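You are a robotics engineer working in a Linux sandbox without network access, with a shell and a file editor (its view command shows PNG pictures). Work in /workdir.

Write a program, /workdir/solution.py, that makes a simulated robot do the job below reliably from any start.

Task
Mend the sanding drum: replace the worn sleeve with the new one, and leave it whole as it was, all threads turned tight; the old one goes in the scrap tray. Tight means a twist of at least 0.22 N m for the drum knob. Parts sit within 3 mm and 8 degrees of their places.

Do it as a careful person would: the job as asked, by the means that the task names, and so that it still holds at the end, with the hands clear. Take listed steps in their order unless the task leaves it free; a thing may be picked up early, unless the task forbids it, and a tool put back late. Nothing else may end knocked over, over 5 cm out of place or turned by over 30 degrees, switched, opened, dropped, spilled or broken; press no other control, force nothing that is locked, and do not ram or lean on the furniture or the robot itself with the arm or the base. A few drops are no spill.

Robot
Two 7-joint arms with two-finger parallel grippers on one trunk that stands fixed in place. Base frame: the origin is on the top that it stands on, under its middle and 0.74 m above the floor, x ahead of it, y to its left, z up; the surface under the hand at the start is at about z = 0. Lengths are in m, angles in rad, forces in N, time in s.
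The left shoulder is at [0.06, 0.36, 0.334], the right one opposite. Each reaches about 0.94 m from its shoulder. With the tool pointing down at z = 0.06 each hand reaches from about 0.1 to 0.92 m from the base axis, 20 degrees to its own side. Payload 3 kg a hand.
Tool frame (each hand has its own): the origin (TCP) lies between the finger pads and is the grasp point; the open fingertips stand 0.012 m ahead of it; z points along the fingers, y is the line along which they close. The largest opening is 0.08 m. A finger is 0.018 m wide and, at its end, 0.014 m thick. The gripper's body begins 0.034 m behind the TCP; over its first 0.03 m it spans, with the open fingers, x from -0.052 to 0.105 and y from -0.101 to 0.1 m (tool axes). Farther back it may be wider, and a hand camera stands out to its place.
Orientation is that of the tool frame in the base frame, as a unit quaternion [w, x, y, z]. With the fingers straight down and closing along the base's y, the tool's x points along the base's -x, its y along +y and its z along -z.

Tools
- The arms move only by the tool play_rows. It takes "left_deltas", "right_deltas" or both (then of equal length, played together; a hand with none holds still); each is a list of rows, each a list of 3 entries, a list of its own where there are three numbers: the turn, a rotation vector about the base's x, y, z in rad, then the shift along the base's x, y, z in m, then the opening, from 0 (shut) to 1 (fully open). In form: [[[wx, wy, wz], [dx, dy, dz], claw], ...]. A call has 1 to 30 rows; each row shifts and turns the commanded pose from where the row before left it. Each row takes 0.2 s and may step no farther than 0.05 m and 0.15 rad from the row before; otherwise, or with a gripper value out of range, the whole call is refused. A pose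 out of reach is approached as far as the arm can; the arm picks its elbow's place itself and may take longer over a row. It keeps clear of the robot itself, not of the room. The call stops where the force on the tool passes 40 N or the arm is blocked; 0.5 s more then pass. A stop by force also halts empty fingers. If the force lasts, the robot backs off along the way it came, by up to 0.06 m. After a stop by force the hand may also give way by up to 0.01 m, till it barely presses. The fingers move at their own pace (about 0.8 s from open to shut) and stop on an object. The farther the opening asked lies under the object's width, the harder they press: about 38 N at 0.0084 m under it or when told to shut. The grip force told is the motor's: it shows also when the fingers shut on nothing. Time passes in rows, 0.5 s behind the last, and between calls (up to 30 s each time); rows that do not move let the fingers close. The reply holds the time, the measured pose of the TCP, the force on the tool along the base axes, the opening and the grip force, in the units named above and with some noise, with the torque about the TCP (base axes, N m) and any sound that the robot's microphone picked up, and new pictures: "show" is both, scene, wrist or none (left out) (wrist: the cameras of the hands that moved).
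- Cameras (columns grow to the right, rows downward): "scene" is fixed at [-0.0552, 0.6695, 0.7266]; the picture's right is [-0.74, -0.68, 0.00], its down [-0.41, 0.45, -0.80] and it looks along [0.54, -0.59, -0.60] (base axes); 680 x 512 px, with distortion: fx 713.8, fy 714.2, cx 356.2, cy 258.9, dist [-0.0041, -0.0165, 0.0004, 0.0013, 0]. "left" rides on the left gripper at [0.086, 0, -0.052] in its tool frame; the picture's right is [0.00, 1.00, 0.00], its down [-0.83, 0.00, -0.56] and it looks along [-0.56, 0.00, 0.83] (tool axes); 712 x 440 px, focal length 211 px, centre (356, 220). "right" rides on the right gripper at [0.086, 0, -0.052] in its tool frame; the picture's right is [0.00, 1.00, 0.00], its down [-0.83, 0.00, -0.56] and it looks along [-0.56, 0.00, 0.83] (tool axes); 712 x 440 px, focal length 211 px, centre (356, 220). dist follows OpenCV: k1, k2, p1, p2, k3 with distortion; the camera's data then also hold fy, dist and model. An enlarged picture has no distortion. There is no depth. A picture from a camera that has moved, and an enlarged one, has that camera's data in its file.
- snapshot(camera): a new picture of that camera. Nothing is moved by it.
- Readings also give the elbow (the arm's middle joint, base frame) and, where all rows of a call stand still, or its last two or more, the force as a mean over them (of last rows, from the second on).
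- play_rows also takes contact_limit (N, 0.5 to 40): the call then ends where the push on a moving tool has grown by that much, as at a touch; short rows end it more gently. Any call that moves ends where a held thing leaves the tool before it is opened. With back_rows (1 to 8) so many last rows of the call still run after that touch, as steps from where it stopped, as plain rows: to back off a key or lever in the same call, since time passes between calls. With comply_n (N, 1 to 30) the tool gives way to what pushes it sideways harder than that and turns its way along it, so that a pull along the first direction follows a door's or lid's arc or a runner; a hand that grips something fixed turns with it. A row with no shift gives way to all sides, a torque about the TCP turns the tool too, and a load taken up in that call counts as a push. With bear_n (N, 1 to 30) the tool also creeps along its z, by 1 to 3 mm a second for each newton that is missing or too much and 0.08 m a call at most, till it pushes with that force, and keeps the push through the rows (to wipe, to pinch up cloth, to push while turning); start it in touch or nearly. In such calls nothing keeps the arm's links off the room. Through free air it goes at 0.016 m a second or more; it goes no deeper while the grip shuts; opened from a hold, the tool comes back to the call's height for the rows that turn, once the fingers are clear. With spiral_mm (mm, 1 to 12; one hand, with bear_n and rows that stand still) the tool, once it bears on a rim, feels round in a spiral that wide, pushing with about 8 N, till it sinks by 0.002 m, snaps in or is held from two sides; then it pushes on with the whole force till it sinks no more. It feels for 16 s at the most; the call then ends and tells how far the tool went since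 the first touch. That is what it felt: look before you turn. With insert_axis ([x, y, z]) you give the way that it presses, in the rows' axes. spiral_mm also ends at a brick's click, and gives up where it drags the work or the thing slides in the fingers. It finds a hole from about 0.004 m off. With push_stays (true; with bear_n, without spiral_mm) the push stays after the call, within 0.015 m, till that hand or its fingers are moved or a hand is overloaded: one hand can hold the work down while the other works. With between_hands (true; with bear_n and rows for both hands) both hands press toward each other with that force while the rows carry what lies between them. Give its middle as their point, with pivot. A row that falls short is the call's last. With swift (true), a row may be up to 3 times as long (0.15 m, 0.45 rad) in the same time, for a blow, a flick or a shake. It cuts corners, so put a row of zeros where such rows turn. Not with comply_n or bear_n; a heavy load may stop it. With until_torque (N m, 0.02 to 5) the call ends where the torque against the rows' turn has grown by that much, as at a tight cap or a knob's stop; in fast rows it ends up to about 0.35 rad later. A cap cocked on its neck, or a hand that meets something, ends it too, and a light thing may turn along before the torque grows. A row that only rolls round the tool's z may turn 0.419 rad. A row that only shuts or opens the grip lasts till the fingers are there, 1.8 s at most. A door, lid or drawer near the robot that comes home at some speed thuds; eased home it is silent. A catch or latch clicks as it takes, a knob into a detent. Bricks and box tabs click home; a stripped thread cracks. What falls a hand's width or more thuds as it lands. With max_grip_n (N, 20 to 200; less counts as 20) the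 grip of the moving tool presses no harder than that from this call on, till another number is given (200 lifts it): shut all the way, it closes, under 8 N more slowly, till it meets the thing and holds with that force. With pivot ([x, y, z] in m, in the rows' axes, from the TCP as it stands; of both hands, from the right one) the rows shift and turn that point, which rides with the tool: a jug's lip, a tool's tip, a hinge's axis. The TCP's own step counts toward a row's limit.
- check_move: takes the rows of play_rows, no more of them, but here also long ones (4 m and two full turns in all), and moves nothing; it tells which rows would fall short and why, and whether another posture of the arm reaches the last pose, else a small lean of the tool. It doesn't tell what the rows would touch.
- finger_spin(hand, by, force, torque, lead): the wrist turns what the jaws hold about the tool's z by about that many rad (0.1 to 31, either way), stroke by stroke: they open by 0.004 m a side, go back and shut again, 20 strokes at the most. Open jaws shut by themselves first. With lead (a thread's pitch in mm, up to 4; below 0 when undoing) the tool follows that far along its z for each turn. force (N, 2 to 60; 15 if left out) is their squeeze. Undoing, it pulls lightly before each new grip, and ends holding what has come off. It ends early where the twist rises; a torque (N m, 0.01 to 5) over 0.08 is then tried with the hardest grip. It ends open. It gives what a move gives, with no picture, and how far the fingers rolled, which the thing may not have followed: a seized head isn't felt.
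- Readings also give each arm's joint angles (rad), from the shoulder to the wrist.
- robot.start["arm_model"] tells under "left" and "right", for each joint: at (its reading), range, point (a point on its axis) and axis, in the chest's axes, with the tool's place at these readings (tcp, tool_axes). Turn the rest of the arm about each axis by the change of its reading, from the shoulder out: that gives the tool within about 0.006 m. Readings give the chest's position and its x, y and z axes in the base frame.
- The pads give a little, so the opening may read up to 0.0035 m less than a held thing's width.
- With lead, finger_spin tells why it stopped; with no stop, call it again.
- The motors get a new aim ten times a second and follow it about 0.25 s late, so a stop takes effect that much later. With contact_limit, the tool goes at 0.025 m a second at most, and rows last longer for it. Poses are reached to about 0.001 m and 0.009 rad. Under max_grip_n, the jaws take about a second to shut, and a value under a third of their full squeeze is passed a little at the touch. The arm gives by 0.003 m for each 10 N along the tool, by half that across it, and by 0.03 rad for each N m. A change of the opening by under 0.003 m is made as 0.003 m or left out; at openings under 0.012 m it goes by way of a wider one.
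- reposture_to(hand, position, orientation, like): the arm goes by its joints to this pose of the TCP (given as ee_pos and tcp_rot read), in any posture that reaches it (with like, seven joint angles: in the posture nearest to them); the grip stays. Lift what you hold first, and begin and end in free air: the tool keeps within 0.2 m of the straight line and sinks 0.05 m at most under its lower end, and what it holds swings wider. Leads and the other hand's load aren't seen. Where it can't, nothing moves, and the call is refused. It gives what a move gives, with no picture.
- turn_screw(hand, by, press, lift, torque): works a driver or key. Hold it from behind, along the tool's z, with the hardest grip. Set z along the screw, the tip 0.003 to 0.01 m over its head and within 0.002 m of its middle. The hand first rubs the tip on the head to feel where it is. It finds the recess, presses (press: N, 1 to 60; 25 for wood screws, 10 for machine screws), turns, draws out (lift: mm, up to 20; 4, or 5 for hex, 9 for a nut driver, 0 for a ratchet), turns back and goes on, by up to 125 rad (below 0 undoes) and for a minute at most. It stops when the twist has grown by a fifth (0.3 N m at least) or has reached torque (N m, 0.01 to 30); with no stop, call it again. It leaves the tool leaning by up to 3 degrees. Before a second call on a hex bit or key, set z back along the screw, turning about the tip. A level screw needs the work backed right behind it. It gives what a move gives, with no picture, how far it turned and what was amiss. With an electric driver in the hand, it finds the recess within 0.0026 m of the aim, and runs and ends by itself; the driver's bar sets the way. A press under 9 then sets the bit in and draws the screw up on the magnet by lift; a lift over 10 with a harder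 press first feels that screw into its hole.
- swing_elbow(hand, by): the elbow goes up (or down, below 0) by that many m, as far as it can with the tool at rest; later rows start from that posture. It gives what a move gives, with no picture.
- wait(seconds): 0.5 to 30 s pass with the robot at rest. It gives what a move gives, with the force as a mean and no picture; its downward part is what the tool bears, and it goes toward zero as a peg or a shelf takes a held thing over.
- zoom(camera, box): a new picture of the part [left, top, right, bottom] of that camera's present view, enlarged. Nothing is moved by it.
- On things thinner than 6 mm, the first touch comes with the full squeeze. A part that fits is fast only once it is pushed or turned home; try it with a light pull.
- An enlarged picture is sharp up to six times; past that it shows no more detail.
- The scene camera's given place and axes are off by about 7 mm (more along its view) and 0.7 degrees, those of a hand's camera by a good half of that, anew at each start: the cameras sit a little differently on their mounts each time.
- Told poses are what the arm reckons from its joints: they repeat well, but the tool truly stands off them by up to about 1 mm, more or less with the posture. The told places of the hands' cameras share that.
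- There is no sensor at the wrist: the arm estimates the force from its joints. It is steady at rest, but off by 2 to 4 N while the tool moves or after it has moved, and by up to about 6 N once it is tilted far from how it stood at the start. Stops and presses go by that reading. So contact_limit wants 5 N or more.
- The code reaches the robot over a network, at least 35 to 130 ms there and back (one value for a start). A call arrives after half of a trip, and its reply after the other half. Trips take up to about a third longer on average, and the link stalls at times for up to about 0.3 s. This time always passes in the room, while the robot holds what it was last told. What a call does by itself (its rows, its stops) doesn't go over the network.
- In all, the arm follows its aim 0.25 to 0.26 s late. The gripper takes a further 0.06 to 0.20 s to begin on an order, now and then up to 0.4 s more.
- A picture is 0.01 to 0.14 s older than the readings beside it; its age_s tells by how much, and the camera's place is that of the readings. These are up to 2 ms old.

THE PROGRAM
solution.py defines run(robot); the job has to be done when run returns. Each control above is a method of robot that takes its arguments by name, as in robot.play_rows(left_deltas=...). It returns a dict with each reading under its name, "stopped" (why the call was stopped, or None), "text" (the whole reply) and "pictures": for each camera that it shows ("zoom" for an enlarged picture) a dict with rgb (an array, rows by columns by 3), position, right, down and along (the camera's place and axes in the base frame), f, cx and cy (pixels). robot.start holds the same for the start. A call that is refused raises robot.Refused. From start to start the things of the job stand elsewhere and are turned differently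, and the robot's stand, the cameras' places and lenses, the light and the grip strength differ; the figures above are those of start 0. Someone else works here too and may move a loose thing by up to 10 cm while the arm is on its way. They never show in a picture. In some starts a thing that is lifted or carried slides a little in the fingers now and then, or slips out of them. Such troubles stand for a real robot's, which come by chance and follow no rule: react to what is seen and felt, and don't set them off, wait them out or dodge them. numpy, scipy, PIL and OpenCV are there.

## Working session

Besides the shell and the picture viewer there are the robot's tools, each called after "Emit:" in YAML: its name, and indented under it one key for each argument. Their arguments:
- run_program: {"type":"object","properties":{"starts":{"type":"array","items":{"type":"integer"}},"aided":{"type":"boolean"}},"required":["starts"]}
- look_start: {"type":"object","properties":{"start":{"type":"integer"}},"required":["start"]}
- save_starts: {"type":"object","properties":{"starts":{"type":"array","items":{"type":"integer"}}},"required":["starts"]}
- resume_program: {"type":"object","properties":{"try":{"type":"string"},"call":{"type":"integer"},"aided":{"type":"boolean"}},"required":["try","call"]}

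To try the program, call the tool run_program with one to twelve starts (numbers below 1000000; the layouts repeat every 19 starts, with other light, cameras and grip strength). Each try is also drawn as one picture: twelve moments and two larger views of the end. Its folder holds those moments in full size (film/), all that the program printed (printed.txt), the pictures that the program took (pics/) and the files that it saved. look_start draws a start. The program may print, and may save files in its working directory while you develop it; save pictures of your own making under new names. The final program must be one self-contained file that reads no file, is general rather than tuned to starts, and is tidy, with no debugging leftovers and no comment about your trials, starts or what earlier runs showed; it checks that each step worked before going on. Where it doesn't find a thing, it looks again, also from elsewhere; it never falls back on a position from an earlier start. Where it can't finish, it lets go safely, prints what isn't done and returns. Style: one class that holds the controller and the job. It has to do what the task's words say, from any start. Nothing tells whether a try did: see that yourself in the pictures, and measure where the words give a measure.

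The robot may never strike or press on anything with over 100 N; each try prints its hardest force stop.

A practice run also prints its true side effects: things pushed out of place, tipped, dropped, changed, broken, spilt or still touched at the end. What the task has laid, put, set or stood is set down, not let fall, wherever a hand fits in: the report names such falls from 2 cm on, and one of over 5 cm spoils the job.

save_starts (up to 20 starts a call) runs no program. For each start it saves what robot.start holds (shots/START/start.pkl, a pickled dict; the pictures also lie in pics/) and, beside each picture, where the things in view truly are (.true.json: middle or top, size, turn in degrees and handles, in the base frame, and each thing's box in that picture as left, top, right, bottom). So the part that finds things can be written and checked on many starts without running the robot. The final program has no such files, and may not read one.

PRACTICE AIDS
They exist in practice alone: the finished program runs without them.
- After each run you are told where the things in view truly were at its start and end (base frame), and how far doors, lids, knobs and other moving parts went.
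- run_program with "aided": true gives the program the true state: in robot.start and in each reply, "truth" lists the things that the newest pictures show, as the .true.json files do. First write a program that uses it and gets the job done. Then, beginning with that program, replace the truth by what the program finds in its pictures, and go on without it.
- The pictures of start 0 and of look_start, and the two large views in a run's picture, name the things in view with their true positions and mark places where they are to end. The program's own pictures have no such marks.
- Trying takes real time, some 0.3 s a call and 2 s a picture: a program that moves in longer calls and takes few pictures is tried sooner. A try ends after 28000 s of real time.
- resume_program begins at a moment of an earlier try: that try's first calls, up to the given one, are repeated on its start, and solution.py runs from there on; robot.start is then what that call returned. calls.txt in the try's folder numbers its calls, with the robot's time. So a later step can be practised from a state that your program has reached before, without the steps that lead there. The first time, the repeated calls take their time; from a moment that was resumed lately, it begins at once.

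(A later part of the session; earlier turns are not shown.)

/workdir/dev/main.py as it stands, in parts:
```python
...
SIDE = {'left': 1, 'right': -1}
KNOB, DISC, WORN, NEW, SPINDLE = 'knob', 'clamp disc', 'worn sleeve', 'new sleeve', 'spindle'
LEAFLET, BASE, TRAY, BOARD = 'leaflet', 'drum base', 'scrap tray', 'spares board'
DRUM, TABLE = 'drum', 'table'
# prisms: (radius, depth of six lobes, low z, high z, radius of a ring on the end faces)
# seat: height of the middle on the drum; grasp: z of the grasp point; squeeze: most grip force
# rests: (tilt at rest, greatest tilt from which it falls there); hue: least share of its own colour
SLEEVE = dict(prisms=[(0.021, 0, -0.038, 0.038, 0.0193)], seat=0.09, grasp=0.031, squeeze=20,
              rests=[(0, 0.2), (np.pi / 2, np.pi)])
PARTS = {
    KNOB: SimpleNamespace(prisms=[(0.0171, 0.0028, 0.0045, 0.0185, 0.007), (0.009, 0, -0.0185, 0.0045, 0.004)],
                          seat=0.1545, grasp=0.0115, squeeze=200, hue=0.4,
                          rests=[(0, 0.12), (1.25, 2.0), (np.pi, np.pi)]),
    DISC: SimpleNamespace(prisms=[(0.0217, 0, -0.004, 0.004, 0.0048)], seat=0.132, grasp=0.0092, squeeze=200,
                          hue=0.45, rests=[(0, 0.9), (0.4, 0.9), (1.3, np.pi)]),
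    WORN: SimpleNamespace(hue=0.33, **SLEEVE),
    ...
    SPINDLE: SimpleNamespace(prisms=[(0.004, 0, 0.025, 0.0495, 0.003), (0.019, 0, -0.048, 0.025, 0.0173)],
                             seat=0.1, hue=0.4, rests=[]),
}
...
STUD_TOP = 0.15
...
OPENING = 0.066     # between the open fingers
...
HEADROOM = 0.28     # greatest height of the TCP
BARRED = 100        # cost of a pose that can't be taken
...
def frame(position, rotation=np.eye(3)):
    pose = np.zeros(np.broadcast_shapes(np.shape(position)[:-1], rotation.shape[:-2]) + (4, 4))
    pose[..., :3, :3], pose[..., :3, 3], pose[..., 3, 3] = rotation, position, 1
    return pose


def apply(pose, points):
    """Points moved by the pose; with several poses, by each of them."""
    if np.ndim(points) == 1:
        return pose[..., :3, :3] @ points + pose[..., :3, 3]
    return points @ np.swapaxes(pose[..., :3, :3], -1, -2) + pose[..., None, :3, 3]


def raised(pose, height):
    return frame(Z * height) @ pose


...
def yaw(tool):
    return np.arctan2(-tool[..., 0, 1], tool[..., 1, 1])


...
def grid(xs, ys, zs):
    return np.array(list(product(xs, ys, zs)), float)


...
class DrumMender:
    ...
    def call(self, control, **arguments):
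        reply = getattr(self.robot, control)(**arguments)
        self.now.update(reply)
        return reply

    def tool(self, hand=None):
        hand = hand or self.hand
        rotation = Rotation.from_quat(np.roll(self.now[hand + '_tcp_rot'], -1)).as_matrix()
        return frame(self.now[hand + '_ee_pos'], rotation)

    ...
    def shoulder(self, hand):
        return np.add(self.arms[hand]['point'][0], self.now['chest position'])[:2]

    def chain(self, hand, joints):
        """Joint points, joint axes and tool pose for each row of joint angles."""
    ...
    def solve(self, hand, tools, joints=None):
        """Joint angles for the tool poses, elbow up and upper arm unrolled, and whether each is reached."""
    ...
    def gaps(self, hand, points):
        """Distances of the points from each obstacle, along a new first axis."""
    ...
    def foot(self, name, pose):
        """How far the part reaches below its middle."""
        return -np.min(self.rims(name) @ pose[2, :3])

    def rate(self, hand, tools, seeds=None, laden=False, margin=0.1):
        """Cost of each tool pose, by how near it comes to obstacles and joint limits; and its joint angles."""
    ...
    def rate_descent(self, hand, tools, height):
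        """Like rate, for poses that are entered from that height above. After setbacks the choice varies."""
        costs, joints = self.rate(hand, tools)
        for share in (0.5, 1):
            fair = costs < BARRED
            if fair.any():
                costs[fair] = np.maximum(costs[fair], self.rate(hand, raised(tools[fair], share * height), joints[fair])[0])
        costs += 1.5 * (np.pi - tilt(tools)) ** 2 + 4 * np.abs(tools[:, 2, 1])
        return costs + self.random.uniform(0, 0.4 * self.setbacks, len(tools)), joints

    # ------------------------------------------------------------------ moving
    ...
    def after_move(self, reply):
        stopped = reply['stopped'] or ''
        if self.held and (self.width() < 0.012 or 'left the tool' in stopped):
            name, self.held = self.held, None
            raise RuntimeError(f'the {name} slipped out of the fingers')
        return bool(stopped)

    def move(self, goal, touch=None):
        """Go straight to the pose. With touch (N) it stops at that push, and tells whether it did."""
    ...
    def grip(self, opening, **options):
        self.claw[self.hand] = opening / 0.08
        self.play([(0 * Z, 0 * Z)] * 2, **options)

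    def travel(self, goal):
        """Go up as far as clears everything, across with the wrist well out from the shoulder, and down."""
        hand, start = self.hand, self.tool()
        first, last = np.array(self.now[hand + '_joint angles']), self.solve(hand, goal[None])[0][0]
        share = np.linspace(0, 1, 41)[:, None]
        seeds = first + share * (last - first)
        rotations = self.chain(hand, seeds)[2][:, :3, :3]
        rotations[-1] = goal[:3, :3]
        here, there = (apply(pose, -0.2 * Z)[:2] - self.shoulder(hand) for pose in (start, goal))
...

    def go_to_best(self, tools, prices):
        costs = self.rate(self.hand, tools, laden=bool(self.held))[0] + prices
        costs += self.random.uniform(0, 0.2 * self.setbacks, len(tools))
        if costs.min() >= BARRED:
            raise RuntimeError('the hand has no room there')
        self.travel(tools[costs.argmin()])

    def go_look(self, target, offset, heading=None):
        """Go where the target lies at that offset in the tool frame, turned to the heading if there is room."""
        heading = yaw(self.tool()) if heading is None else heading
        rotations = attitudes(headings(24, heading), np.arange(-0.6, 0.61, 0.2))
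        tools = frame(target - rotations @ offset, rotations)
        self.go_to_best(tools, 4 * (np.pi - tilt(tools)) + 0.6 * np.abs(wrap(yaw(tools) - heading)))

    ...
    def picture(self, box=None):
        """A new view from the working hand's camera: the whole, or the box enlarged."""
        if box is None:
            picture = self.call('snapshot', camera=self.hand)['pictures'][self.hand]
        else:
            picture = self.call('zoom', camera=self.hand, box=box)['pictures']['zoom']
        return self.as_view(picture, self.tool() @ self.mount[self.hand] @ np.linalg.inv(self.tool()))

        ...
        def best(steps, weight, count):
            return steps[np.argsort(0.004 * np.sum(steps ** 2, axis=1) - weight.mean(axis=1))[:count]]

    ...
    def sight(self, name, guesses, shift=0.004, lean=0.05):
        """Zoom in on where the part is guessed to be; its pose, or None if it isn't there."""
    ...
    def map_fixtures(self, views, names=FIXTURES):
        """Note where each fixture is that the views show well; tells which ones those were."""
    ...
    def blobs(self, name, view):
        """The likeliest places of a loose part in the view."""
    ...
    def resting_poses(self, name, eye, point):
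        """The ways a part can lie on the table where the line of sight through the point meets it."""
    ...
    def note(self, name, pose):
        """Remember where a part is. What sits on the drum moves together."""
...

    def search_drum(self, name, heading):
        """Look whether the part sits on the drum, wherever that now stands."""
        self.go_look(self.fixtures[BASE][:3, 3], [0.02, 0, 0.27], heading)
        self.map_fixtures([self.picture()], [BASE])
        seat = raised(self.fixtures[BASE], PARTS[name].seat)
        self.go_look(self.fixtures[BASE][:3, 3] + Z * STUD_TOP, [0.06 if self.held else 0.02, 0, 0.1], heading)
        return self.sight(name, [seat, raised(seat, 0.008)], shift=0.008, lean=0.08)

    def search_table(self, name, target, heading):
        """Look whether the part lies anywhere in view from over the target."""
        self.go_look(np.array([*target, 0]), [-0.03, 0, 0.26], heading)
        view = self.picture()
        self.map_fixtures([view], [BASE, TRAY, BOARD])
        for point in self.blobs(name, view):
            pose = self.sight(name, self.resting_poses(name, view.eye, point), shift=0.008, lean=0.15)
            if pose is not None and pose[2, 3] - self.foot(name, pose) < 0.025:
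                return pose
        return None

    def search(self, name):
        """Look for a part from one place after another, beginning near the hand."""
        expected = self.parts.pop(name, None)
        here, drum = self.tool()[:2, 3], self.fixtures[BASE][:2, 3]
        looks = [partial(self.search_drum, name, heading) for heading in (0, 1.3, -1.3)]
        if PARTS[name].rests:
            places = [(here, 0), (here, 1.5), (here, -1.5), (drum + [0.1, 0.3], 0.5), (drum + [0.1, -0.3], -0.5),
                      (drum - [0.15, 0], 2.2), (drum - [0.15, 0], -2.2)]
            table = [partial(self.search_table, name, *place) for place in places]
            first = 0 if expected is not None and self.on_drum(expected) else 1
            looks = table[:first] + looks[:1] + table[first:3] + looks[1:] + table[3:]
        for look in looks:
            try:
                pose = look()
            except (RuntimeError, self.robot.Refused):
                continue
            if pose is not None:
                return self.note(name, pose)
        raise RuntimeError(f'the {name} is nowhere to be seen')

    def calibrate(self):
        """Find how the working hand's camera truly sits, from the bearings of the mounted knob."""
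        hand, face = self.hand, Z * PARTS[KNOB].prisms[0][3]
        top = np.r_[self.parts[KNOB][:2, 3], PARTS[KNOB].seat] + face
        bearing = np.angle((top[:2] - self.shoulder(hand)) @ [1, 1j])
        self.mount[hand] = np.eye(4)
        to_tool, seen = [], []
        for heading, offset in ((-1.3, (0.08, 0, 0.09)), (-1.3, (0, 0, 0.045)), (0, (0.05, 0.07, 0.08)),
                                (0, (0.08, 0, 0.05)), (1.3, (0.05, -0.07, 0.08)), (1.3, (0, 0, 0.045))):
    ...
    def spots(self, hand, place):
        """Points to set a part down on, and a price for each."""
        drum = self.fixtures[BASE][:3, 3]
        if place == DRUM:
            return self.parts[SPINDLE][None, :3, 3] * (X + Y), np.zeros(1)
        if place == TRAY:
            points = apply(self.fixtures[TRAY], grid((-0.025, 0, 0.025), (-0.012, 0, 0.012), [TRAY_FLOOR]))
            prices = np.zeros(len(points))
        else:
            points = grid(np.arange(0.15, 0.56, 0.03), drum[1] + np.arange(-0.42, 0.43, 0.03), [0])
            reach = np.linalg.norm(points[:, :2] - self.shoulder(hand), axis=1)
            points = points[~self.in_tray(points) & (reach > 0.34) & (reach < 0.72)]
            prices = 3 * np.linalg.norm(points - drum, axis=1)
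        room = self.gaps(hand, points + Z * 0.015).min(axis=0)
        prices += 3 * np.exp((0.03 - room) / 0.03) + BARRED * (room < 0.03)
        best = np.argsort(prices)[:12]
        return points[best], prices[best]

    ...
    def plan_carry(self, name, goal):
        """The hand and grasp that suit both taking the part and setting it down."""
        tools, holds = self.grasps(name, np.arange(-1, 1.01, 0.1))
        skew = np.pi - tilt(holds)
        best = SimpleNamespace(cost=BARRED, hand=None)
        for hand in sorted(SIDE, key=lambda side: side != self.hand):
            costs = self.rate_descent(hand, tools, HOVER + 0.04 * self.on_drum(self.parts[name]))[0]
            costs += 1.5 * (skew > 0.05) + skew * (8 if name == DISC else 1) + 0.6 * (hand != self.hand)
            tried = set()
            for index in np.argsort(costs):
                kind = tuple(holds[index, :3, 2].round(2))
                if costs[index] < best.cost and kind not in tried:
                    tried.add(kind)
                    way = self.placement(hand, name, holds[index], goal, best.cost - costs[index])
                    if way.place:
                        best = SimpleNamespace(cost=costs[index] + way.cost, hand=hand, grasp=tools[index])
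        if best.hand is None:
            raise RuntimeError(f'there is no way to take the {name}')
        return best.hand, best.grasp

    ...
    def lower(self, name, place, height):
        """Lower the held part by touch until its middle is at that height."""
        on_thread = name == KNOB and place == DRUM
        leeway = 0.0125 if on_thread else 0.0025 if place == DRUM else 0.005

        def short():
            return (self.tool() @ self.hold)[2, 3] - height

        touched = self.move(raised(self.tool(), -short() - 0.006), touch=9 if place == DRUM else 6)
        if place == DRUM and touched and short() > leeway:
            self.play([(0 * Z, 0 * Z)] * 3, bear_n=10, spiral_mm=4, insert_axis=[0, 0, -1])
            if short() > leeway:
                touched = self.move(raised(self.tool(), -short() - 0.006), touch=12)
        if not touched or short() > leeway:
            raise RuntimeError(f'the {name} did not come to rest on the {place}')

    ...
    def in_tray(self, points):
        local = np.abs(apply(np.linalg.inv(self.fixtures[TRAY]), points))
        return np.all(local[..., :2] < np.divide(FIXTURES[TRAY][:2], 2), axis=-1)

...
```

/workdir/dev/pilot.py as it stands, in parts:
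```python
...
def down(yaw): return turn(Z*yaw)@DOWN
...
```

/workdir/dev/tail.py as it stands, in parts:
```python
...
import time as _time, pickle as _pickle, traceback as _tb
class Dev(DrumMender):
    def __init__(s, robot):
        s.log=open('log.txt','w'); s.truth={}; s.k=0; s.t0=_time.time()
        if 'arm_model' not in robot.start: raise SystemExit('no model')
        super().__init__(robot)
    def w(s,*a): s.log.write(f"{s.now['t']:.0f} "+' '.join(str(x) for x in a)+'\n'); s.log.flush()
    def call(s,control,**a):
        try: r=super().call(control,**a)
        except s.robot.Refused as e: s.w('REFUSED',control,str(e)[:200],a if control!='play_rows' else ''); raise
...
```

View /tmp/m.png

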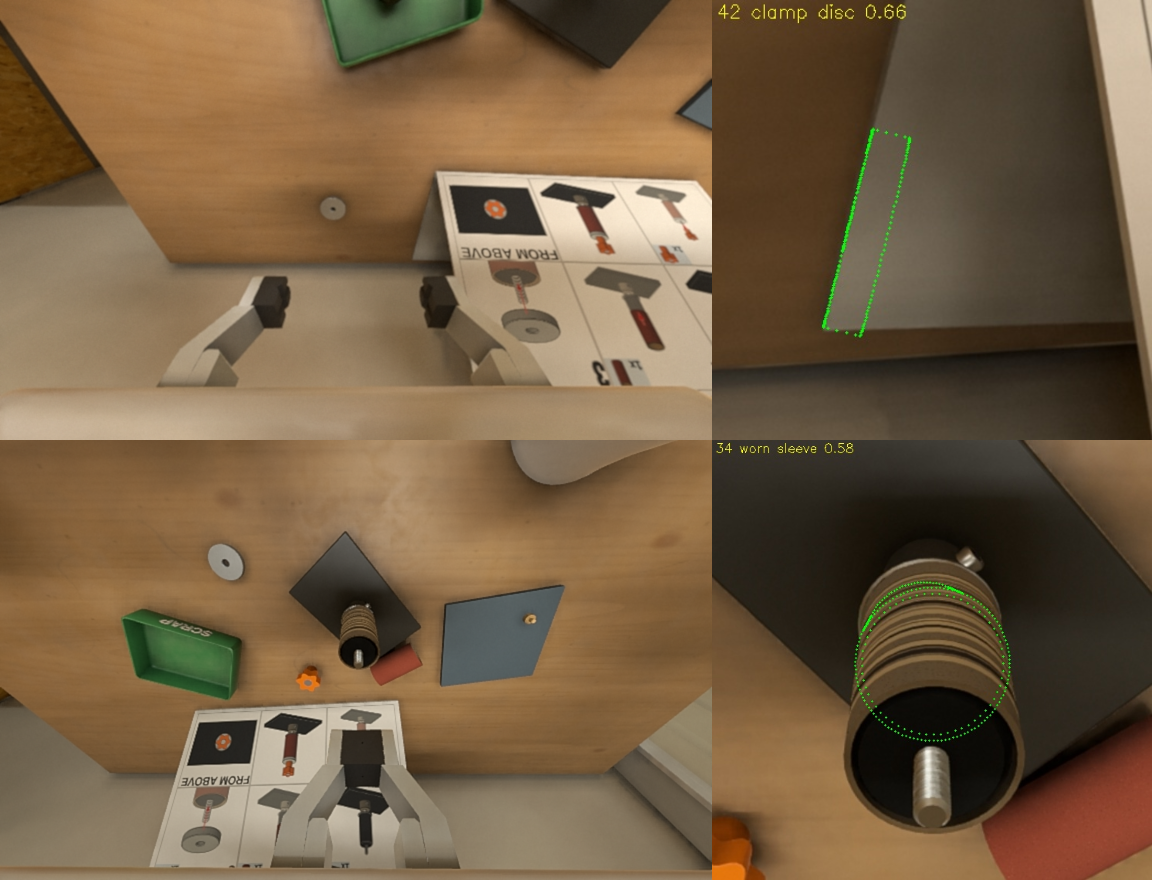

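```bash
cd /workdir; python - <<'E'
import re,glob,numpy as np
R=[]
for f in glob.glob('runs/019_*/log.txt'):
    L=open(f).read().split('\n')
    for i,l in enumerate(L):
        if 'settled' in l:
            v=[float(x) for x in re.findall(r'-?\d+\.\d*',l)]
            R.append(v+[('LOWER' in L[i+1])])
R=np.array(R); 
for k in (0,1):
    r=R[R[:,6]==k]; print(len(r),np.percentile(np.linalg.norm(r[:,:3],axis=1),[25,50,75,90,100]).round(2),np.percentile(np.linalg.norm(r[:,:2],axis=1),[25,50,75,90,100]).round(2),np.percentile(np.linalg.norm(r[:,3:6],axis=1),[25,50,75,90,100]).round(0), np.abs(r[:,:6]).mean(0).round(2))
E
grep -h -A3 'LOWER.* drum' runs/01[789]_*/log.txt | grep -E 'LOWER|spiral|lowered' | awk '{ if ($2=="LOWER") printf "\n%s %s: ", $3,$4; else if ($0 ~ /spiral/) {match($0,/touch: \[[^]]*\]/); printf "%s ", substr($0,RSTART,RLENGTH)} else printf "%s", $4 }'
```

```text
139 [0.37 0.51 0.61 0.67 1.16] [0.28 0.36 0.52 0.63 1.  ] [ 3.  5.  7.  8. 10.] [0.26 0.24 0.26 2.32 2.97 2.55]
40 [0.39 0.48 0.59 0.72 1.08] [0.22 0.36 0.51 0.67 1.  ] [ 3.  5.  6.  9. 10.] [0.28 0.21 0.24 3.18 2.5  1.23]

new sleeve: touch: [-0.0009, -0.0003, -0.0092] -0.6
clamp disc: touch: [0.0, -0.0004, -0.0207] -0.9
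knob drum: 7.6
new sleeve: -0.1
clamp disc: 0.2
knob drum: 8.1
new sleeve: 0.1
clamp disc: -0.2
knob drum: 7.9
new sleeve: touch: [-0.0005, -0.0015, -0.0352] -0.3
clamp disc: -0.8
knob drum: 8.1
new sleeve: 0.0
clamp disc: -0.4
knob drum: 7.6
new sleeve: -0.5
clamp disc: -0.2
knob drum: 8.0
new sleeve: -0.1
clamp disc: touch: [0.0005, 0.0006, -0.02] 0.5
knob drum: 8.1
new sleeve: -0.6
clamp disc: -0.6
knob drum: 12.2
new sleeve: -0.9
clamp disc: 0.3
knob drum: 11.9
new sleeve: 1.5
```

```bash
cd /workdir; grep -h -A6 'LOWER knob drum' runs/019_*/log.txt | grep -E 'lowered|sight' | cut -c1-90; cat > dev/ed.py <<'E'
class Ed:
    def __init__(s,p): s.p=p; s.s=open(p).read()
    def rep(s,a,b):
        assert s.s.count(a)==1,(a,s.s.count(a)); s.s=s.s.replace(a,b)
    def between(s,a,b,new):
        i=s.s.index(a); j=s.s.index(b,i); assert s.s.count(a)==1; s.s=s.s[:i]+new+s.s[j:]
    def save(s):
        open(s.p,'w').write(s.s)
        open('/workdir/solution.py','w').write(open('/workdir/dev/main.py').read()+open('/workdir/dev/tail.py').read())
E
python - <<'E'
import sys; sys.path.insert(0,'dev')
from ed import Ed
e=Ed('dev/main.py')
e.rep("""            name, self.held = self.held, None
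            raise RuntimeError(f'the {name} slipped out of the fingers')""","""            name, self.held = self.held, None
            self.grip(OPENING)
            raise RuntimeError(f'the {name} slipped out of the fingers')""")
e.between("    def travel(self, goal):","    def go_to_best",'''    def route(self, goal):
        """Poses and joint angles of the best clear way to over the goal, the wrist well out from the shoulder."""
        hand, start = self.hand, self.tool()
        first, last = np.array(self.now[hand + '_joint angles']), self.solve(hand, goal[None])[0][0]
        share = np.linspace(0, 1, 41)[:, None]
        seeds = first + share * (last - first)
        rotations = self.chain(hand, seeds)[2][:, :3, :3]
        rotations[-1] = goal[:3, :3]
        here, there = (apply(pose, -0.2 * Z)[:2] - self.shoulder(hand) for pose in (start, goal))
        wrist = here + share * (there - here)
        reach = np.linalg.norm(wrist, axis=1, keepdims=True)
        track = self.shoulder(hand) + wrist * np.maximum(1, min(0.35, *reach[[0, -1], 0]) / reach)
        track += 0.2 * rotations[:, :2, 2]
        options = []
        for least in np.linspace(0.12, HEADROOM, 7):
            heights = np.linspace(*np.clip([start[2, 3], goal[2, 3]], least, HEADROOM), len(track))
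            path = frame(np.c_[track, heights], rotations)
            costs, joints = self.rate(hand, path, seeds, laden=bool(self.held), margin=-1)
            cramped = np.argmin(costs[:10] >= BARRED)       # a cramped start is left at the greatest height
            price = 40 - 50 * least if cramped else (8 if self.held else 2) * least
            options.append((costs[cramped:].max() + price + self.whim(0.2), path, joints))
        cost, path, joints = min(options, key=lambda option: option[0])
        if cost >= BARRED:
            raise RuntimeError('there is no clear way')
        return path, joints

    def travel(self, goal):
        """Go up as far as clears everything, across and down."""
        path, joints = self.route(goal)
        if abs(path[0, 2, 3] - self.tool()[2, 3]) > 0.003:
            self.move(raised(self.tool(), path[0, 2, 3] - self.tool()[2, 3]))
        length = np.linalg.norm(np.diff(path[:, :3, 3], axis=0), axis=1).sum()
        change = np.abs(joints[-1] - joints[0])
        if length < 0.12 and change[2] < 0.15 and change.max() < 0.5:
            if goal[2, 3] < path[-1, 2, 3] - 0.003:
                self.move(path[-1])
        else:
            count = int(max(length / 0.16, change[2] / 0.25, change[4] / 0.6)) + 1
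            for leg in np.array_split(np.arange(1, len(path)), count):
                self.follow(path[leg], joints[leg[-1]])
        self.move(goal)

    def follow(self, path, joints):
        """Go by the joints to the end of the path or, where that is refused, along it."""
        orientation = np.roll(Rotation.from_matrix(path[-1, :3, :3]).as_quat(), 1)
        try:
            reply = self.call('reposture_to', hand=self.hand, position=path[-1, :3, 3].tolist(),
                              orientation=orientation.tolist(), like=joints.tolist())
        except self.robot.Refused:
            for pose in path[::-5][::-1]:
                self.move(pose)
        else:
            if self.after_move(reply):
                raise RuntimeError('the arm was stopped on its way')

''')
e.rep("""        return costs + self.random.uniform(0, 0.4 * self.setbacks, len(tools)), joints
""","""        return costs + self.whim(0.4, len(tools)), joints

    def whim(self, amount, count=None):
        \"\"\"Random cost that grows with each setback, so that what failed is tried another way.\"\"\"
        return self.random.uniform(0, amount * self.setbacks, count)
""")
e.rep('"""Like rate, for poses that are entered from that height above. After setbacks the choice varies."""','"""Like rate, for poses that are entered from that height above."""')
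e.rep("""        costs = self.rate(self.hand, tools, laden=bool(self.held))[0] + prices
        costs += self.random.uniform(0, 0.2 * self.setbacks, len(tools))
""","""        costs = self.rate(self.hand, tools, laden=bool(self.held))[0] + prices + self.whim(0.2, len(tools))
""")
e.between("    def search_drum(self","    def calibrate(self):",'''    def search_drum(self, name, heading):
        """Look whether the part sits on the drum, home or perched higher up, wherever that now stands."""
        self.go_look(self.fixtures[BASE][:3, 3], [0.02, 0, 0.27], heading)
        self.map_fixtures([self.picture()], [BASE])
        self.go_look(self.fixtures[BASE][:3, 3] + Z * STUD_TOP, [0.06 if self.held else 0.02, 0, 0.1], heading)
        for height in PARTS[name].seat + np.array([0, *PARTS[name].perches]):
            pose = self.sight(name, [raised(self.fixtures[BASE], height + dz) for dz in (0, 0.007)], 0.008, 0.08)
            if pose is not None:
                return pose
        return None

    def search_table(self, name, target, heading):
        """Look whether the part lies anywhere in view from over the target; a second view must agree."""
        self.go_look(np.array([*target, 0]), [-0.03, 0, 0.26], heading)
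        view, heading = self.picture(), yaw(self.tool())
        self.map_fixtures([view], [BASE, TRAY, BOARD])
        finds = [self.sight(name, self.resting_poses(name, view.eye, point), 0.008, 0.15)
                 for point in self.blobs(name, view)]
        for pose in finds:
            if pose is not None and self.off_spindle(pose) > 0.03:
                self.go_look(pose[:3, 3], [0, 0, 0.19], heading + 1.5 * self.random.choice([-1, 1]))
                pose = self.sight(name, [pose], 0.005, 0.1)
                if pose is not None and pose[2, 3] - self.foot(name, pose) < 0.025:
                    return pose
        return None

    def off_spindle(self, pose):
        return np.linalg.norm(pose[:2, 3] - self.parts.get(SPINDLE, self.fixtures[BASE])[:2, 3])

    def search(self, name):
        """Look for a part from one place after another, beginning near the hand."""
        first = int(self.off_spindle(self.parts.pop(name, self.tool())) > 0.04)
        here, drum = self.tool()[:2, 3], self.fixtures[BASE][:2, 3]
        looks = [partial(self.search_drum, name, heading) for heading in (0, 1.3, -1.3)]
        if PARTS[name].rests:
            places = [(here, 0), (here, 1.5), (here, -1.5), (drum + [0.1, 0.3], 0.5), (drum + [0.1, -0.3], -0.5),
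                      (drum - [0.15, 0], 2.2), (drum - [0.15, 0], -2.2)]
            table = [partial(self.search_table, name, *place) for place in places]
            looks = table[:first] + looks[:1] + table[first:3] + looks[1:] + table[3:]
        for look in looks:
            try:
                pose = look()
            except (RuntimeError, self.robot.Refused):
                continue
            if pose is not None:
                return self.note(name, pose)
        raise RuntimeError(f'the {name} is nowhere to be seen')

''')
e.rep("""# seat: height of the middle on the drum; grasp: z of the grasp point; squeeze: most grip force
""","""# seat: height of the middle on the drum; perches: how much higher it may get caught
# grasp: z of the grasp point; squeeze: most grip force
""")
e.rep("seat=0.09, grasp=0.031, squeeze=20,","seat=0.09, perches=[0.073], grasp=0.031, squeeze=20,")
e.rep("seat=0.1545, grasp=0.0115,","seat=0.1545, perches=[], grasp=0.0115,")
e.rep("seat=0.132, grasp=0.0092, squeeze=200,\n                          hue=0.45,","seat=0.132, perches=[0.015], grasp=0.0092,\n                          squeeze=200, hue=0.45,")
e.rep("seat=0.1, hue=0.4, rests=[]","seat=0.1, perches=[], hue=0.4, rests=[]")
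e.between("            points = grid(np.arange(0.15, 0.56","        best = np.argsort(prices)[:12]","""            points = grid(np.arange(0.15, 0.56, 0.03), drum[1] + np.arange(-0.42, 0.43, 0.03), [0])
            reach = {side: np.linalg.norm(points[:, :2] - self.shoulder(side), axis=1) for side in SIDE}
            prices = 5 * np.linalg.norm(points - drum, axis=1) + 15 * np.maximum(points[:, 0] - 0.45, 0)
            prices += 15 * np.maximum(0.35 - np.minimum(*reach.values()), 0)
            prices += BARRED * (self.in_tray(points) | (reach[hand] < 0.34) | (reach[hand] > 0.72))
        room = self.gaps(hand, points + Z * 0.015).min(axis=0)
        prices += 3 * np.exp((0.03 - room) / 0.025) + BARRED * (room < 0.03)
""")
e.rep("""        if best.hand is None:
            raise""","""        if best.hand is None:
            self.search(name)
            raise""")
e.rep("""        on_thread = name == KNOB and place == DRUM
        leeway = 0.0125 if on_thread else 0.0025 if place == DRUM else 0.005
""","""        leeway = 0.01 if name == KNOB and place == DRUM else 0.003
""")
e.rep("if not touched or short() > leeway:","if not touched or short() > leeway + 0.003:")
e.save()
E
cat dev/tp.py | head -60
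```

```text
547 lowered short 7.6
550 sight 53 knob  1 0.80  ([0.3108, -0.0157, 0.1616], 0.9) d [ 0.5 -1.1 -0.5] err [-0.7 -
564 lowered short 8.0
567 sight 54 knob  1 0.78  ([0.423, 0.0558, 0.1615], 0.4) d [ 0.5 -0.9 -1. ] err [-1.   0.
598 lowered short 8.1
601 sight 53 knob  1 0.78  ([0.261, -0.0105, 0.1618], 0.4) d [ 0.9 -0.6 -0.8] err [0.4 0.4
586 lowered short 12.2
589 sight 53 knob  1 0.80  ([0.3295, 0.0192, 0.1618], 0.7) d [-0.1  0.2 -4.9] err [-0.8 -0
538 lowered short 11.9
540 sight 52 knob  1 0.80  ([0.3869, 0.0779, 0.1616], 1.1) d [-0.3 -0.3 -4.7] err [ 0.1 -0
import sys; sys.path.insert(0,'dev'); from tf import *; from lay import layout
def setup(s):
    m=mender(); T=layout(s); T2=layout(s+1007 if s<13 else s+988)
    for k in T2: T.setdefault(k,T2[k])
    for n,tn in {BASE:'sanding drum',TRAY:'scrap tray',BOARD:'spares board',LEAFLET:'leaflet'}.items():
        if tn not in T: continue
        t=T[tn]; y=np.radians(t['yaw']); c=np.array(t['centre'])*[1,1,0]
        if n==LEAFLET: c=c+turn(Z*y)@[0,-0.077,0]; y+=np.pi
        m.fixtures[n]=frame(c,turn(Z*y))
    for n in (KNOB,DISC,WORN,SPINDLE): m.parts[n]=raised(m.fixtures[BASE],PARTS[n].seat)
    m.now['left_ee_pos']=[0.25,0.64,0.26]; m.now['right_ee_pos']=[0.25,-0.64,0.26]
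    t=T['new sleeve']; m.parts[NEW]=frame(t['centre'],turn(Z*np.radians(t['yaw']))@turn(X*np.radians(t['tilt'])))
    return m
def desc(m,name,goal):
    t0=time.time()
    try: h,g=m.plan_carry(name,goal)
    except RuntimeError as e: return 'NONE'
    P=m.parts[name]; hold=np.linalg.inv(g)@P
    if name!=KNOB and hold[2,3]<0: hold=hold@frame(0*Z,DOWN)
    del m.parts[name]; w=m.placement(h,name,hold,goal); m.parts[name]=P; T=w.pose@np.linalg.inv(hold)
    return f"{h[0]} {np.pi-tilt(g):.1f}>{np.pi-tilt(T):.1f} {w.place[:5]} lie{tilt(w.pose):.1f} c{w.cost:.0f} {time.time()-t0:.0f}s"+(f" {w.pose[:2,3].round(2)}" if w.place==TABLE else '')
if __name__=='__main__':
  for s in range(19):
    m=setup(s); o=f'{s:2d} '+''.join(m.plan_spin(w)[0][0] for w in (-1,1))
    del m.parts[KNOB]; o+=' | '+desc(m,DISC,TABLE); del m.parts[DISC]
    o+=' | '+(desc(m,WORN,TRAY) if TRAY in m.fixtures else ''); del m.parts[WORN]; o+=' | '+desc(m,NEW,DRUM); print(o,flush=True)
```

```bash
cd /workdir; python - <<'E'
import sys; sys.path.insert(0,'dev')
from ed import Ed
e=Ed('dev/tail.py')
e.rep("class Dev(DrumMender):","""import builtins as _b
_seen=set()
def print(*a):
    t=' '.join(map(str,a))[:90]
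    if t not in _seen: _seen.add(t); _b.print(t)
class Dev(DrumMender):""")
e.save()
E
python dev/tp.py
```

```text
 0 rr | r 0.0>0.0 table lie0.0 c4 1s [0.45 0.23] | l 0.0>0.0 scrap lie0.0 c1 3s | r 0.3>0.3 drum lie0.0 c1 2s
 1 rr | l 0.0>0.0 table lie0.0 c5 3s [ 0.36 -0.17] | l 0.0>0.0 scrap lie0.0 c1 5s | r 0.0>0.0 drum lie0.0 c2 1s
 2 rr | l 0.0>0.0 table lie0.0 c5 2s [ 0.36 -0.1 ] | l 0.0>0.0 scrap lie0.0 c1 5s | r 0.3>1.3 table lie0.0 c15 6s [0.45 0.2 ]
 3 rr | r 0.0>0.0 table lie0.0 c5 2s [0.21 0.08] | l 0.0>0.0 scrap lie0.0 c1 4s | r 0.0>0.0 drum lie0.0 c2 1s
 4 rr | r 0.0>0.0 table lie0.0 c5 1s [0.36 0.05] | r 0.0>0.0 scrap lie0.0 c2 2s | r 0.7>0.7 table lie1.6 c22 4s [ 0.18 -0.01]
 5 rr | r 0.0>0.0 table lie0.0 c4 1s [0.24 0.08] | l 0.0>0.0 scrap lie0.0 c1 4s | r 0.0>0.0 drum lie0.0 c2 1s
 6 ll | l 0.0>0.0 table lie0.0 c3 1s [ 0.39 -0.16] | l 0.0>0.0 scrap lie0.0 c1 4s | l 0.4>1.2 table lie0.0 c14 7s [0.42 0.05]
 7 rr | l 0.0>0.0 table lie0.0 c4 2s [ 0.36 -0.12] | l 0.0>0.0 scrap lie0.0 c2 6s | r 0.0>0.0 drum lie0.0 c2 1s
 8 rr | r 0.0>0.0 table lie0.0 c4 2s [0.45 0.1 ] | l 0.0>0.0 scrap lie0.0 c1 5s | r 0.0>0.0 drum lie0.0 c2 1s
 9 rr | r 0.0>0.0 table lie0.0 c4 2s [0.39 0.06] | l 0.0>0.0 scrap lie0.0 c1 5s | r 0.0>0.0 drum lie0.0 c2 1s
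10 rr | l 0.0>0.0 table lie0.0 c4 2s [ 0.42 -0.14] | l 0.0>0.0 scrap lie0.0 c1 5s | r 0.0>0.0 drum lie0.0 c2 1s
11 rr | r 0.0>0.0 table lie0.0 c4 2s [0.24 0.07] | l 0.0>0.0 scrap lie0.0 c1 6s | r 0.7>0.9 table lie0.0 c13 5s [0.21 0.04]
12 rr | r 0.0>0.0 table lie0.0 c7 3s [0.39 0.  ] | l 0.0>0.0 scrap lie0.0 c1 4s | r 0.2>1.4 table lie0.2 c17 5s [0.36 0.09]
13 rr | r 0.0>0.0 table lie0.0 c4 2s [0.36 0.14] | l 0.0>0.0 scrap lie0.0 c1 6s | r 0.0>0.0 drum lie0.0 c2 1s
14 rr | r 0.0>0.0 table lie0.0 c4 1s [0.42 0.13] | l 0.0>0.0 scrap lie0.0 c1 5s | r 0.0>0.0 drum lie0.0 c2 1s
15 rr | r 0.0>0.0 table lie0.0 c5 2s [0.42 0.13] | l 0.0>0.0 scrap lie0.0 c1 5s | r 0.0>0.0 drum lie0.0 c2 1s
16 rr | r 0.0>0.0 table lie0.0 c3 1s [0.42 0.07] | r 0.3>0.3 scrap lie0.0 c2 3s | r 0.0>0.0 drum lie0.0 c2 1s
17 rr | l 0.0>0.0 table lie0.0 c4 3s [ 0.27 -0.09] | l 0.0>0.0 scrap lie0.0 c1 4s | r 0.0>0.0 drum lie0.0 c2 1s
18 rr | r 0.0>0.0 table lie0.0 c4 1s [0.27 0.05] | l 0.0>0.0 scrap lie0.0 c1 4s | r 0.7>0.9 table lie0.0 c13 7s [0.24 0.05]
```

Emit:
run_program:
  starts: [4,7,8,9,10,13,14,15,16,17]
  aided: true

```text
start 4: the program ran to its end; ended at 548 s after 294 calls; force stops 0; side effects: none; picture: runs/020_start4/film.png
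truly, at the start (base frame, m): sanding drum middle [0.274, 0.143, 0.075], turned -139.0 degrees; new sleeve middle [0.366, 0.205, 0.021], turned 34.0 degrees; clamp disc middle [0.274, 0.143, 0.132], turned -139.0 degrees; drum knob middle [0.274, 0.143, 0.154], turned -139.0 degrees; worn sleeve middle [0.274, 0.143, 0.09], turned -139.0 degrees; scrap tray top [0.353, -0.139, 0.004], turned 68.0 degrees; leaflet middle [0.575, 0.018, 0.133], turned -86.0 degrees; scrap tray middle [0.353, -0.139, 0.018], turned -112.0 degrees; spares board middle [0.332, 0.362, 0.012], turned -80.0 degrees
truly, at the end (base frame, m): sanding drum middle [0.274, 0.141, 0.075], turned -139.0 degrees; new sleeve middle [0.364, 0.204, 0.021], turned 35.0 degrees; clamp disc middle [0.21, -0.033, 0.004], turned 53.0 degrees; drum knob middle [0.389, 0.057, 0.019], turned -105.0 degrees; worn sleeve middle [0.351, -0.137, 0.042], turned 54.0 degrees; scrap tray top [0.353, -0.139, 0.004], turned 68.0 degrees; spares board middle [0.332, 0.362, 0.012], turned -80.0 degrees
Setback: the hand did not get where it was sent
Not done: fit the new sleeve; fit the clamp disc; screw the knob tight; check the scrap tr

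start 7: the program ran to its end; ended at 771 s after 335 calls; force stops 0; side effects: none; picture: runs/020_start7/film.png
truly, at the start (base frame, m): sanding drum middle [0.274, 0.002, 0.075], turned -114.0 degrees; new sleeve middle [0.314, 0.285, 0.047], turned -149.0 degrees; clamp disc middle [0.274, 0.002, 0.132], turned -114.0 degrees; drum knob middle [0.274, 0.002, 0.154], turned -114.0 degrees; worn sleeve middle [0.274, 0.002, 0.09], turned -114.0 degrees; scrap tray top [0.266, -0.315, 0.004], turned 85.0 degrees; leaflet middle [0.535, -0.031, 0.133], turned -90.0 degrees; spares board middle [0.253, 0.264, 0.012], turned -92.0 degrees; scrap tray middle [0.266, -0.315, 0.018], turned -95.0 degrees
truly, at the end (base frame, m): sanding drum middle [0.274, 0.0, 0.075], turned -114.0 degrees; new sleeve middle [0.274, -0.001, 0.09], turned -67.0 degrees; clamp disc middle [0.274, 0.0, 0.132], turned 117.0 degrees; drum knob middle [0.274, 0.0, 0.154], turned -160.0 degrees; worn sleeve middle [0.281, -0.29, 0.042], turned -156.0 degrees; scrap tray top [0.266, -0.315, 0.004], turned 85.0 degrees; scrap tray middle [0.266, -0.315, 0.018], turned -95.0 degrees
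Setback: the clamp disc did not come to rest on the table
The drum is mended.

start 8: the program ran to its end; ended at 739 s after 313 calls; force stops 0; side effects: none; picture: runs/020_start8/film.png
truly, at the start (base frame, m): sanding drum middle [0.336, -0.021, 0.075], turned -111.0 degrees; new sleeve middle [0.399, 0.265, 0.047], turned -118.0 degrees; clamp disc middle [0.336, -0.021, 0.132], turned -111.0 degrees; drum knob middle [0.336, -0.021, 0.154], turned -111.0 degrees; worn sleeve middle [0.336, -0.021, 0.09], turned -111.0 degrees; scrap tray top [0.34, -0.226, 0.004], turned 106.0 degrees; scrap tray middle [0.34, -0.226, 0.018], turned -74.0 degrees; leaflet middle [0.651, 0.067, 0.133], turned -92.0 degrees; spares board middle [0.413, 0.269, 0.012], turned -107.0 degrees
truly, at the end (base frame, m): sanding drum middle [0.337, -0.026, 0.075], turned -110.0 degrees; new sleeve middle [0.338, -0.026, 0.09], turned 3.0 degrees; clamp disc middle [0.338, -0.026, 0.132], turned -128.0 degrees; drum knob middle [0.337, -0.026, 0.154], turned 150.0 degrees; worn sleeve middle [0.34, -0.227, 0.042], turned -114.0 degrees; scrap tray top [0.34, -0.226, 0.004], turned 106.0 degrees
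The drum is mended.

start 9: the program ran to its end; ended at 914 s after 472 calls; force stops 0; side effects: none; picture: runs/020_start9/film.png
truly, at the start (base frame, m): sanding drum middle [0.245, 0.001, 0.075], turned -104.0 degrees; new sleeve middle [0.393, 0.222, 0.047], turned -7.0 degrees; clamp disc middle [0.245, 0.001, 0.132], turned -104.0 degrees; drum knob middle [0.245, 0.001, 0.154], turned -104.0 degrees; worn sleeve middle [0.245, 0.001, 0.09], turned -104.0 degrees; scrap tray top [0.326, -0.218, 0.004], turned 77.0 degrees; leaflet middle [0.572, -0.003, 0.133], turned -85.0 degrees; scrap tray middle [0.326, -0.218, 0.018], turned -103.0 degrees; spares board middle [0.338, 0.231, 0.012], turned -88.0 degrees
truly, at the end (base frame, m): sanding drum middle [0.245, 0.0, 0.075], turned -104.0 degrees; new sleeve middle [0.45, -0.326, 0.038], turned -79.0 degrees; clamp disc middle [0.388, -0.03, 0.004], turned 128.0 degrees; drum knob middle [0.391, 0.056, 0.019], turned -138.0 degrees; worn sleeve middle [0.323, -0.22, 0.042], turned -127.0 degrees; scrap tray top [0.326, -0.218, 0.004], turned 77.0 degrees
Setback: the new sleeve slipped out of the fingers
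Setback: the new sleeve was not where it was expected
Not done: fit the new sleeve; fit the clamp disc; screw the knob tight; check the scrap tr

start 10: the program ran to its end; ended at 767 s after 329 calls; force stops 0; side effects: none; picture: runs/020_start10/film.png
truly, at the start (base frame, m): sanding drum middle [0.319, 0.012, 0.075], turned -85.0 degrees; new sleeve middle [0.345, 0.246, 0.047], turned 28.0 degrees; clamp disc middle [0.319, 0.012, 0.132], turned -85.0 degrees; drum knob middle [0.319, 0.012, 0.154], turned -85.0 degrees; worn sleeve middle [0.319, 0.012, 0.09], turned -85.0 degrees; scrap tray top [0.305, -0.278, 0.004], turned 76.0 degrees; spares board middle [0.312, 0.232, 0.012], turned -103.0 degrees; leaflet middle [0.574, 0.097, 0.133], turned -84.0 degrees; scrap tray middle [0.305, -0.278, 0.018], turned -104.0 degrees
truly, at the end (base frame, m): sanding drum middle [0.319, 0.011, 0.075], turned -85.0 degrees; new sleeve middle [0.319, 0.011, 0.09], turned 35.0 degrees; clamp disc middle [0.319, 0.011, 0.132], turned -46.0 degrees; drum knob middle [0.319, 0.011, 0.154], turned 66.0 degrees; worn sleeve middle [0.304, -0.28, 0.042], turned 136.0 degrees; scrap tray top [0.305, -0.279, 0.004], turned 76.0 degrees; scrap tray middle [0.305, -0.279, 0.018], turned -104.0 degrees
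The drum is mended.

start 13: the program ran to its end; ended at 738 s after 308 calls; force stops 0; side effects: none; picture: runs/020_start13/film.png
truly, at the start (base frame, m): sanding drum middle [0.301, 0.018, 0.075], turned -25.0 degrees; new sleeve middle [0.349, 0.24, 0.047], turned -120.0 degrees; clamp disc middle [0.301, 0.018, 0.132], turned -25.0 degrees; drum knob middle [0.301, 0.018, 0.154], turned -25.0 degrees; worn sleeve middle [0.301, 0.018, 0.09], turned -25.0 degrees; scrap tray top [0.309, -0.229, 0.004], turned 54.0 degrees; scrap tray middle [0.309, -0.229, 0.018], turned -126.0 degrees; leaflet middle [0.568, 0.064, 0.133], turned -84.0 degrees; spares board middle [0.339, 0.286, 0.012], turned -98.0 degrees
truly, at the end (base frame, m): sanding drum middle [0.3, 0.019, 0.075], turned -25.0 degrees; new sleeve middle [0.301, 0.018, 0.09], turned 82.0 degrees; clamp disc middle [0.3, 0.019, 0.132], turned 0.0 degrees; drum knob middle [0.3, 0.019, 0.154], turned 27.0 degrees; worn sleeve middle [0.323, -0.209, 0.042], turned -37.0 degrees; scrap tray top [0.309, -0.229, 0.004], turned 54.0 degrees; spares board middle [0.339, 0.286, 0.012], turned -98.0 degrees
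The drum is mended.

start 14: the program ran to its end; ended at 753 s after 329 calls; force stops 0; side effects: none; picture: runs/020_start14/film.png
truly, at the start (base frame, m): sanding drum middle [0.328, -0.018, 0.075], turned -74.0 degrees; new sleeve middle [0.331, 0.235, 0.047], turned -171.0 degrees; clamp disc middle [0.328, -0.018, 0.132], turned -74.0 degrees; drum knob middle [0.328, -0.018, 0.154], turned -74.0 degrees; worn sleeve middle [0.328, -0.018, 0.09], turned -74.0 degrees; scrap tray top [0.341, -0.225, 0.004], turned 68.0 degrees; leaflet middle [0.608, 0.035, 0.133], turned -87.0 degrees; spares board middle [0.343, 0.28, 0.012], turned -86.0 degrees
truly, at the end (base frame, m): sanding drum middle [0.326, -0.019, 0.075], turned -75.0 degrees; new sleeve middle [0.326, -0.019, 0.09], turned 115.0 degrees; clamp disc middle [0.326, -0.019, 0.132], turned 38.0 degrees; drum knob middle [0.326, -0.019, 0.154], turned 11.0 degrees; worn sleeve middle [0.34, -0.223, 0.042], turned -82.0 degrees; scrap tray top [0.341, -0.225, 0.004], turned 68.0 degrees
Setback: the new sleeve was not where it was expected
The drum is mended.

start 15: the program ran to its end; ended at 750 s after 320 calls; force stops 0; side effects: none; picture: runs/020_start15/film.png
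truly, at the start (base frame, m): sanding drum middle [0.33, 0.008, 0.075], turned -121.0 degrees; new sleeve middle [0.319, 0.213, 0.047], turned 20.0 degrees; clamp disc middle [0.33, 0.008, 0.132], turned -121.0 degrees; drum knob middle [0.33, 0.008, 0.154], turned -121.0 degrees; worn sleeve middle [0.33, 0.008, 0.09], turned -121.0 degrees; scrap tray top [0.331, -0.22, 0.004], turned 76.0 degrees; leaflet middle [0.58, 0.082, 0.133], turned -88.0 degrees; spares board middle [0.312, 0.268, 0.012], turned -91.0 degrees; scrap tray middle [0.331, -0.22, 0.018], turned -104.0 degrees
truly, at the end (base frame, m): sanding drum middle [0.329, 0.003, 0.075], turned -121.0 degrees; new sleeve middle [0.329, 0.003, 0.09], turned 151.0 degrees; clamp disc middle [0.329, 0.002, 0.132], turned -45.0 degrees; drum knob middle [0.329, 0.003, 0.154], turned -71.0 degrees; worn sleeve middle [0.331, -0.223, 0.042], turned -151.0 degrees; scrap tray top [0.332, -0.22, 0.004], turned 76.0 degrees
Setback: the new sleeve was not where it was expected
The drum is mended.

start 16: the program ran to its end; ended at 726 s after 342 calls; force stops 0; side effects: none; picture: runs/020_start16/film.png
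truly, at the start (base frame, m): sanding drum middle [0.247, 0.098, 0.075], turned -116.0 degrees; new sleeve middle [0.334, 0.298, 0.047], turned -174.0 degrees; clamp disc middle [0.247, 0.098, 0.132], turned -116.0 degrees; drum knob middle [0.247, 0.098, 0.154], turned -116.0 degrees; worn sleeve middle [0.247, 0.098, 0.09], turned -116.0 degrees; scrap tray top [0.373, -0.211, 0.004], turned 81.0 degrees; leaflet middle [0.593, 0.181, 0.133], turned -76.0 degrees; scrap tray middle [0.373, -0.211, 0.018], turned -99.0 degrees; spares board middle [0.327, 0.31, 0.012], turned -85.0 degrees
truly, at the end (base frame, m): sanding drum middle [0.246, 0.097, 0.075], turned -116.0 degrees; new sleeve middle [0.246, 0.096, 0.09], turned -100.0 degrees; clamp disc middle [0.246, 0.096, 0.132], turned 104.0 degrees; drum knob middle [0.246, 0.097, 0.154], turned 33.0 degrees; worn sleeve middle [0.374, -0.21, 0.042], turned -150.0 degrees; scrap tray top [0.373, -0.211, 0.004], turned 81.0 degrees; spares board middle [0.327, 0.31, 0.012], turned -85.0 degrees
The drum is mended.

start 17: the program ran to its end; ended at 707 s after 319 calls; force stops 0; side effects: none; picture: runs/020_start17/film.png
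truly, at the start (base frame, m): sanding drum middle [0.359, 0.028, 0.075], turned -55.0 degrees; new sleeve middle [0.315, 0.217, 0.047], turned -171.0 degrees; clamp disc middle [0.359, 0.028, 0.132], turned -55.0 degrees; drum knob middle [0.359, 0.028, 0.154], turned -55.0 degrees; worn sleeve middle [0.359, 0.028, 0.09], turned -55.0 degrees; scrap tray top [0.35, -0.241, 0.004], turned 112.0 degrees; scrap tray middle [0.35, -0.241, 0.018], turned -68.0 degrees; spares board middle [0.299, 0.268, 0.012], turned -77.0 degrees; leaflet middle [0.605, 0.048, 0.133], turned -89.0 degrees
truly, at the end (base frame, m): sanding drum middle [0.359, 0.026, 0.075], turned -55.0 degrees; new sleeve middle [0.359, 0.026, 0.09], turned 150.0 degrees; clamp disc middle [0.36, 0.026, 0.132], turned -98.0 degrees; drum knob middle [0.359, 0.026, 0.154], turned -40.0 degrees; worn sleeve middle [0.346, -0.24, 0.042], turned -53.0 degrees; scrap tray top [0.35, -0.241, 0.004], turned 112.0 degrees
The drum is mended.
```

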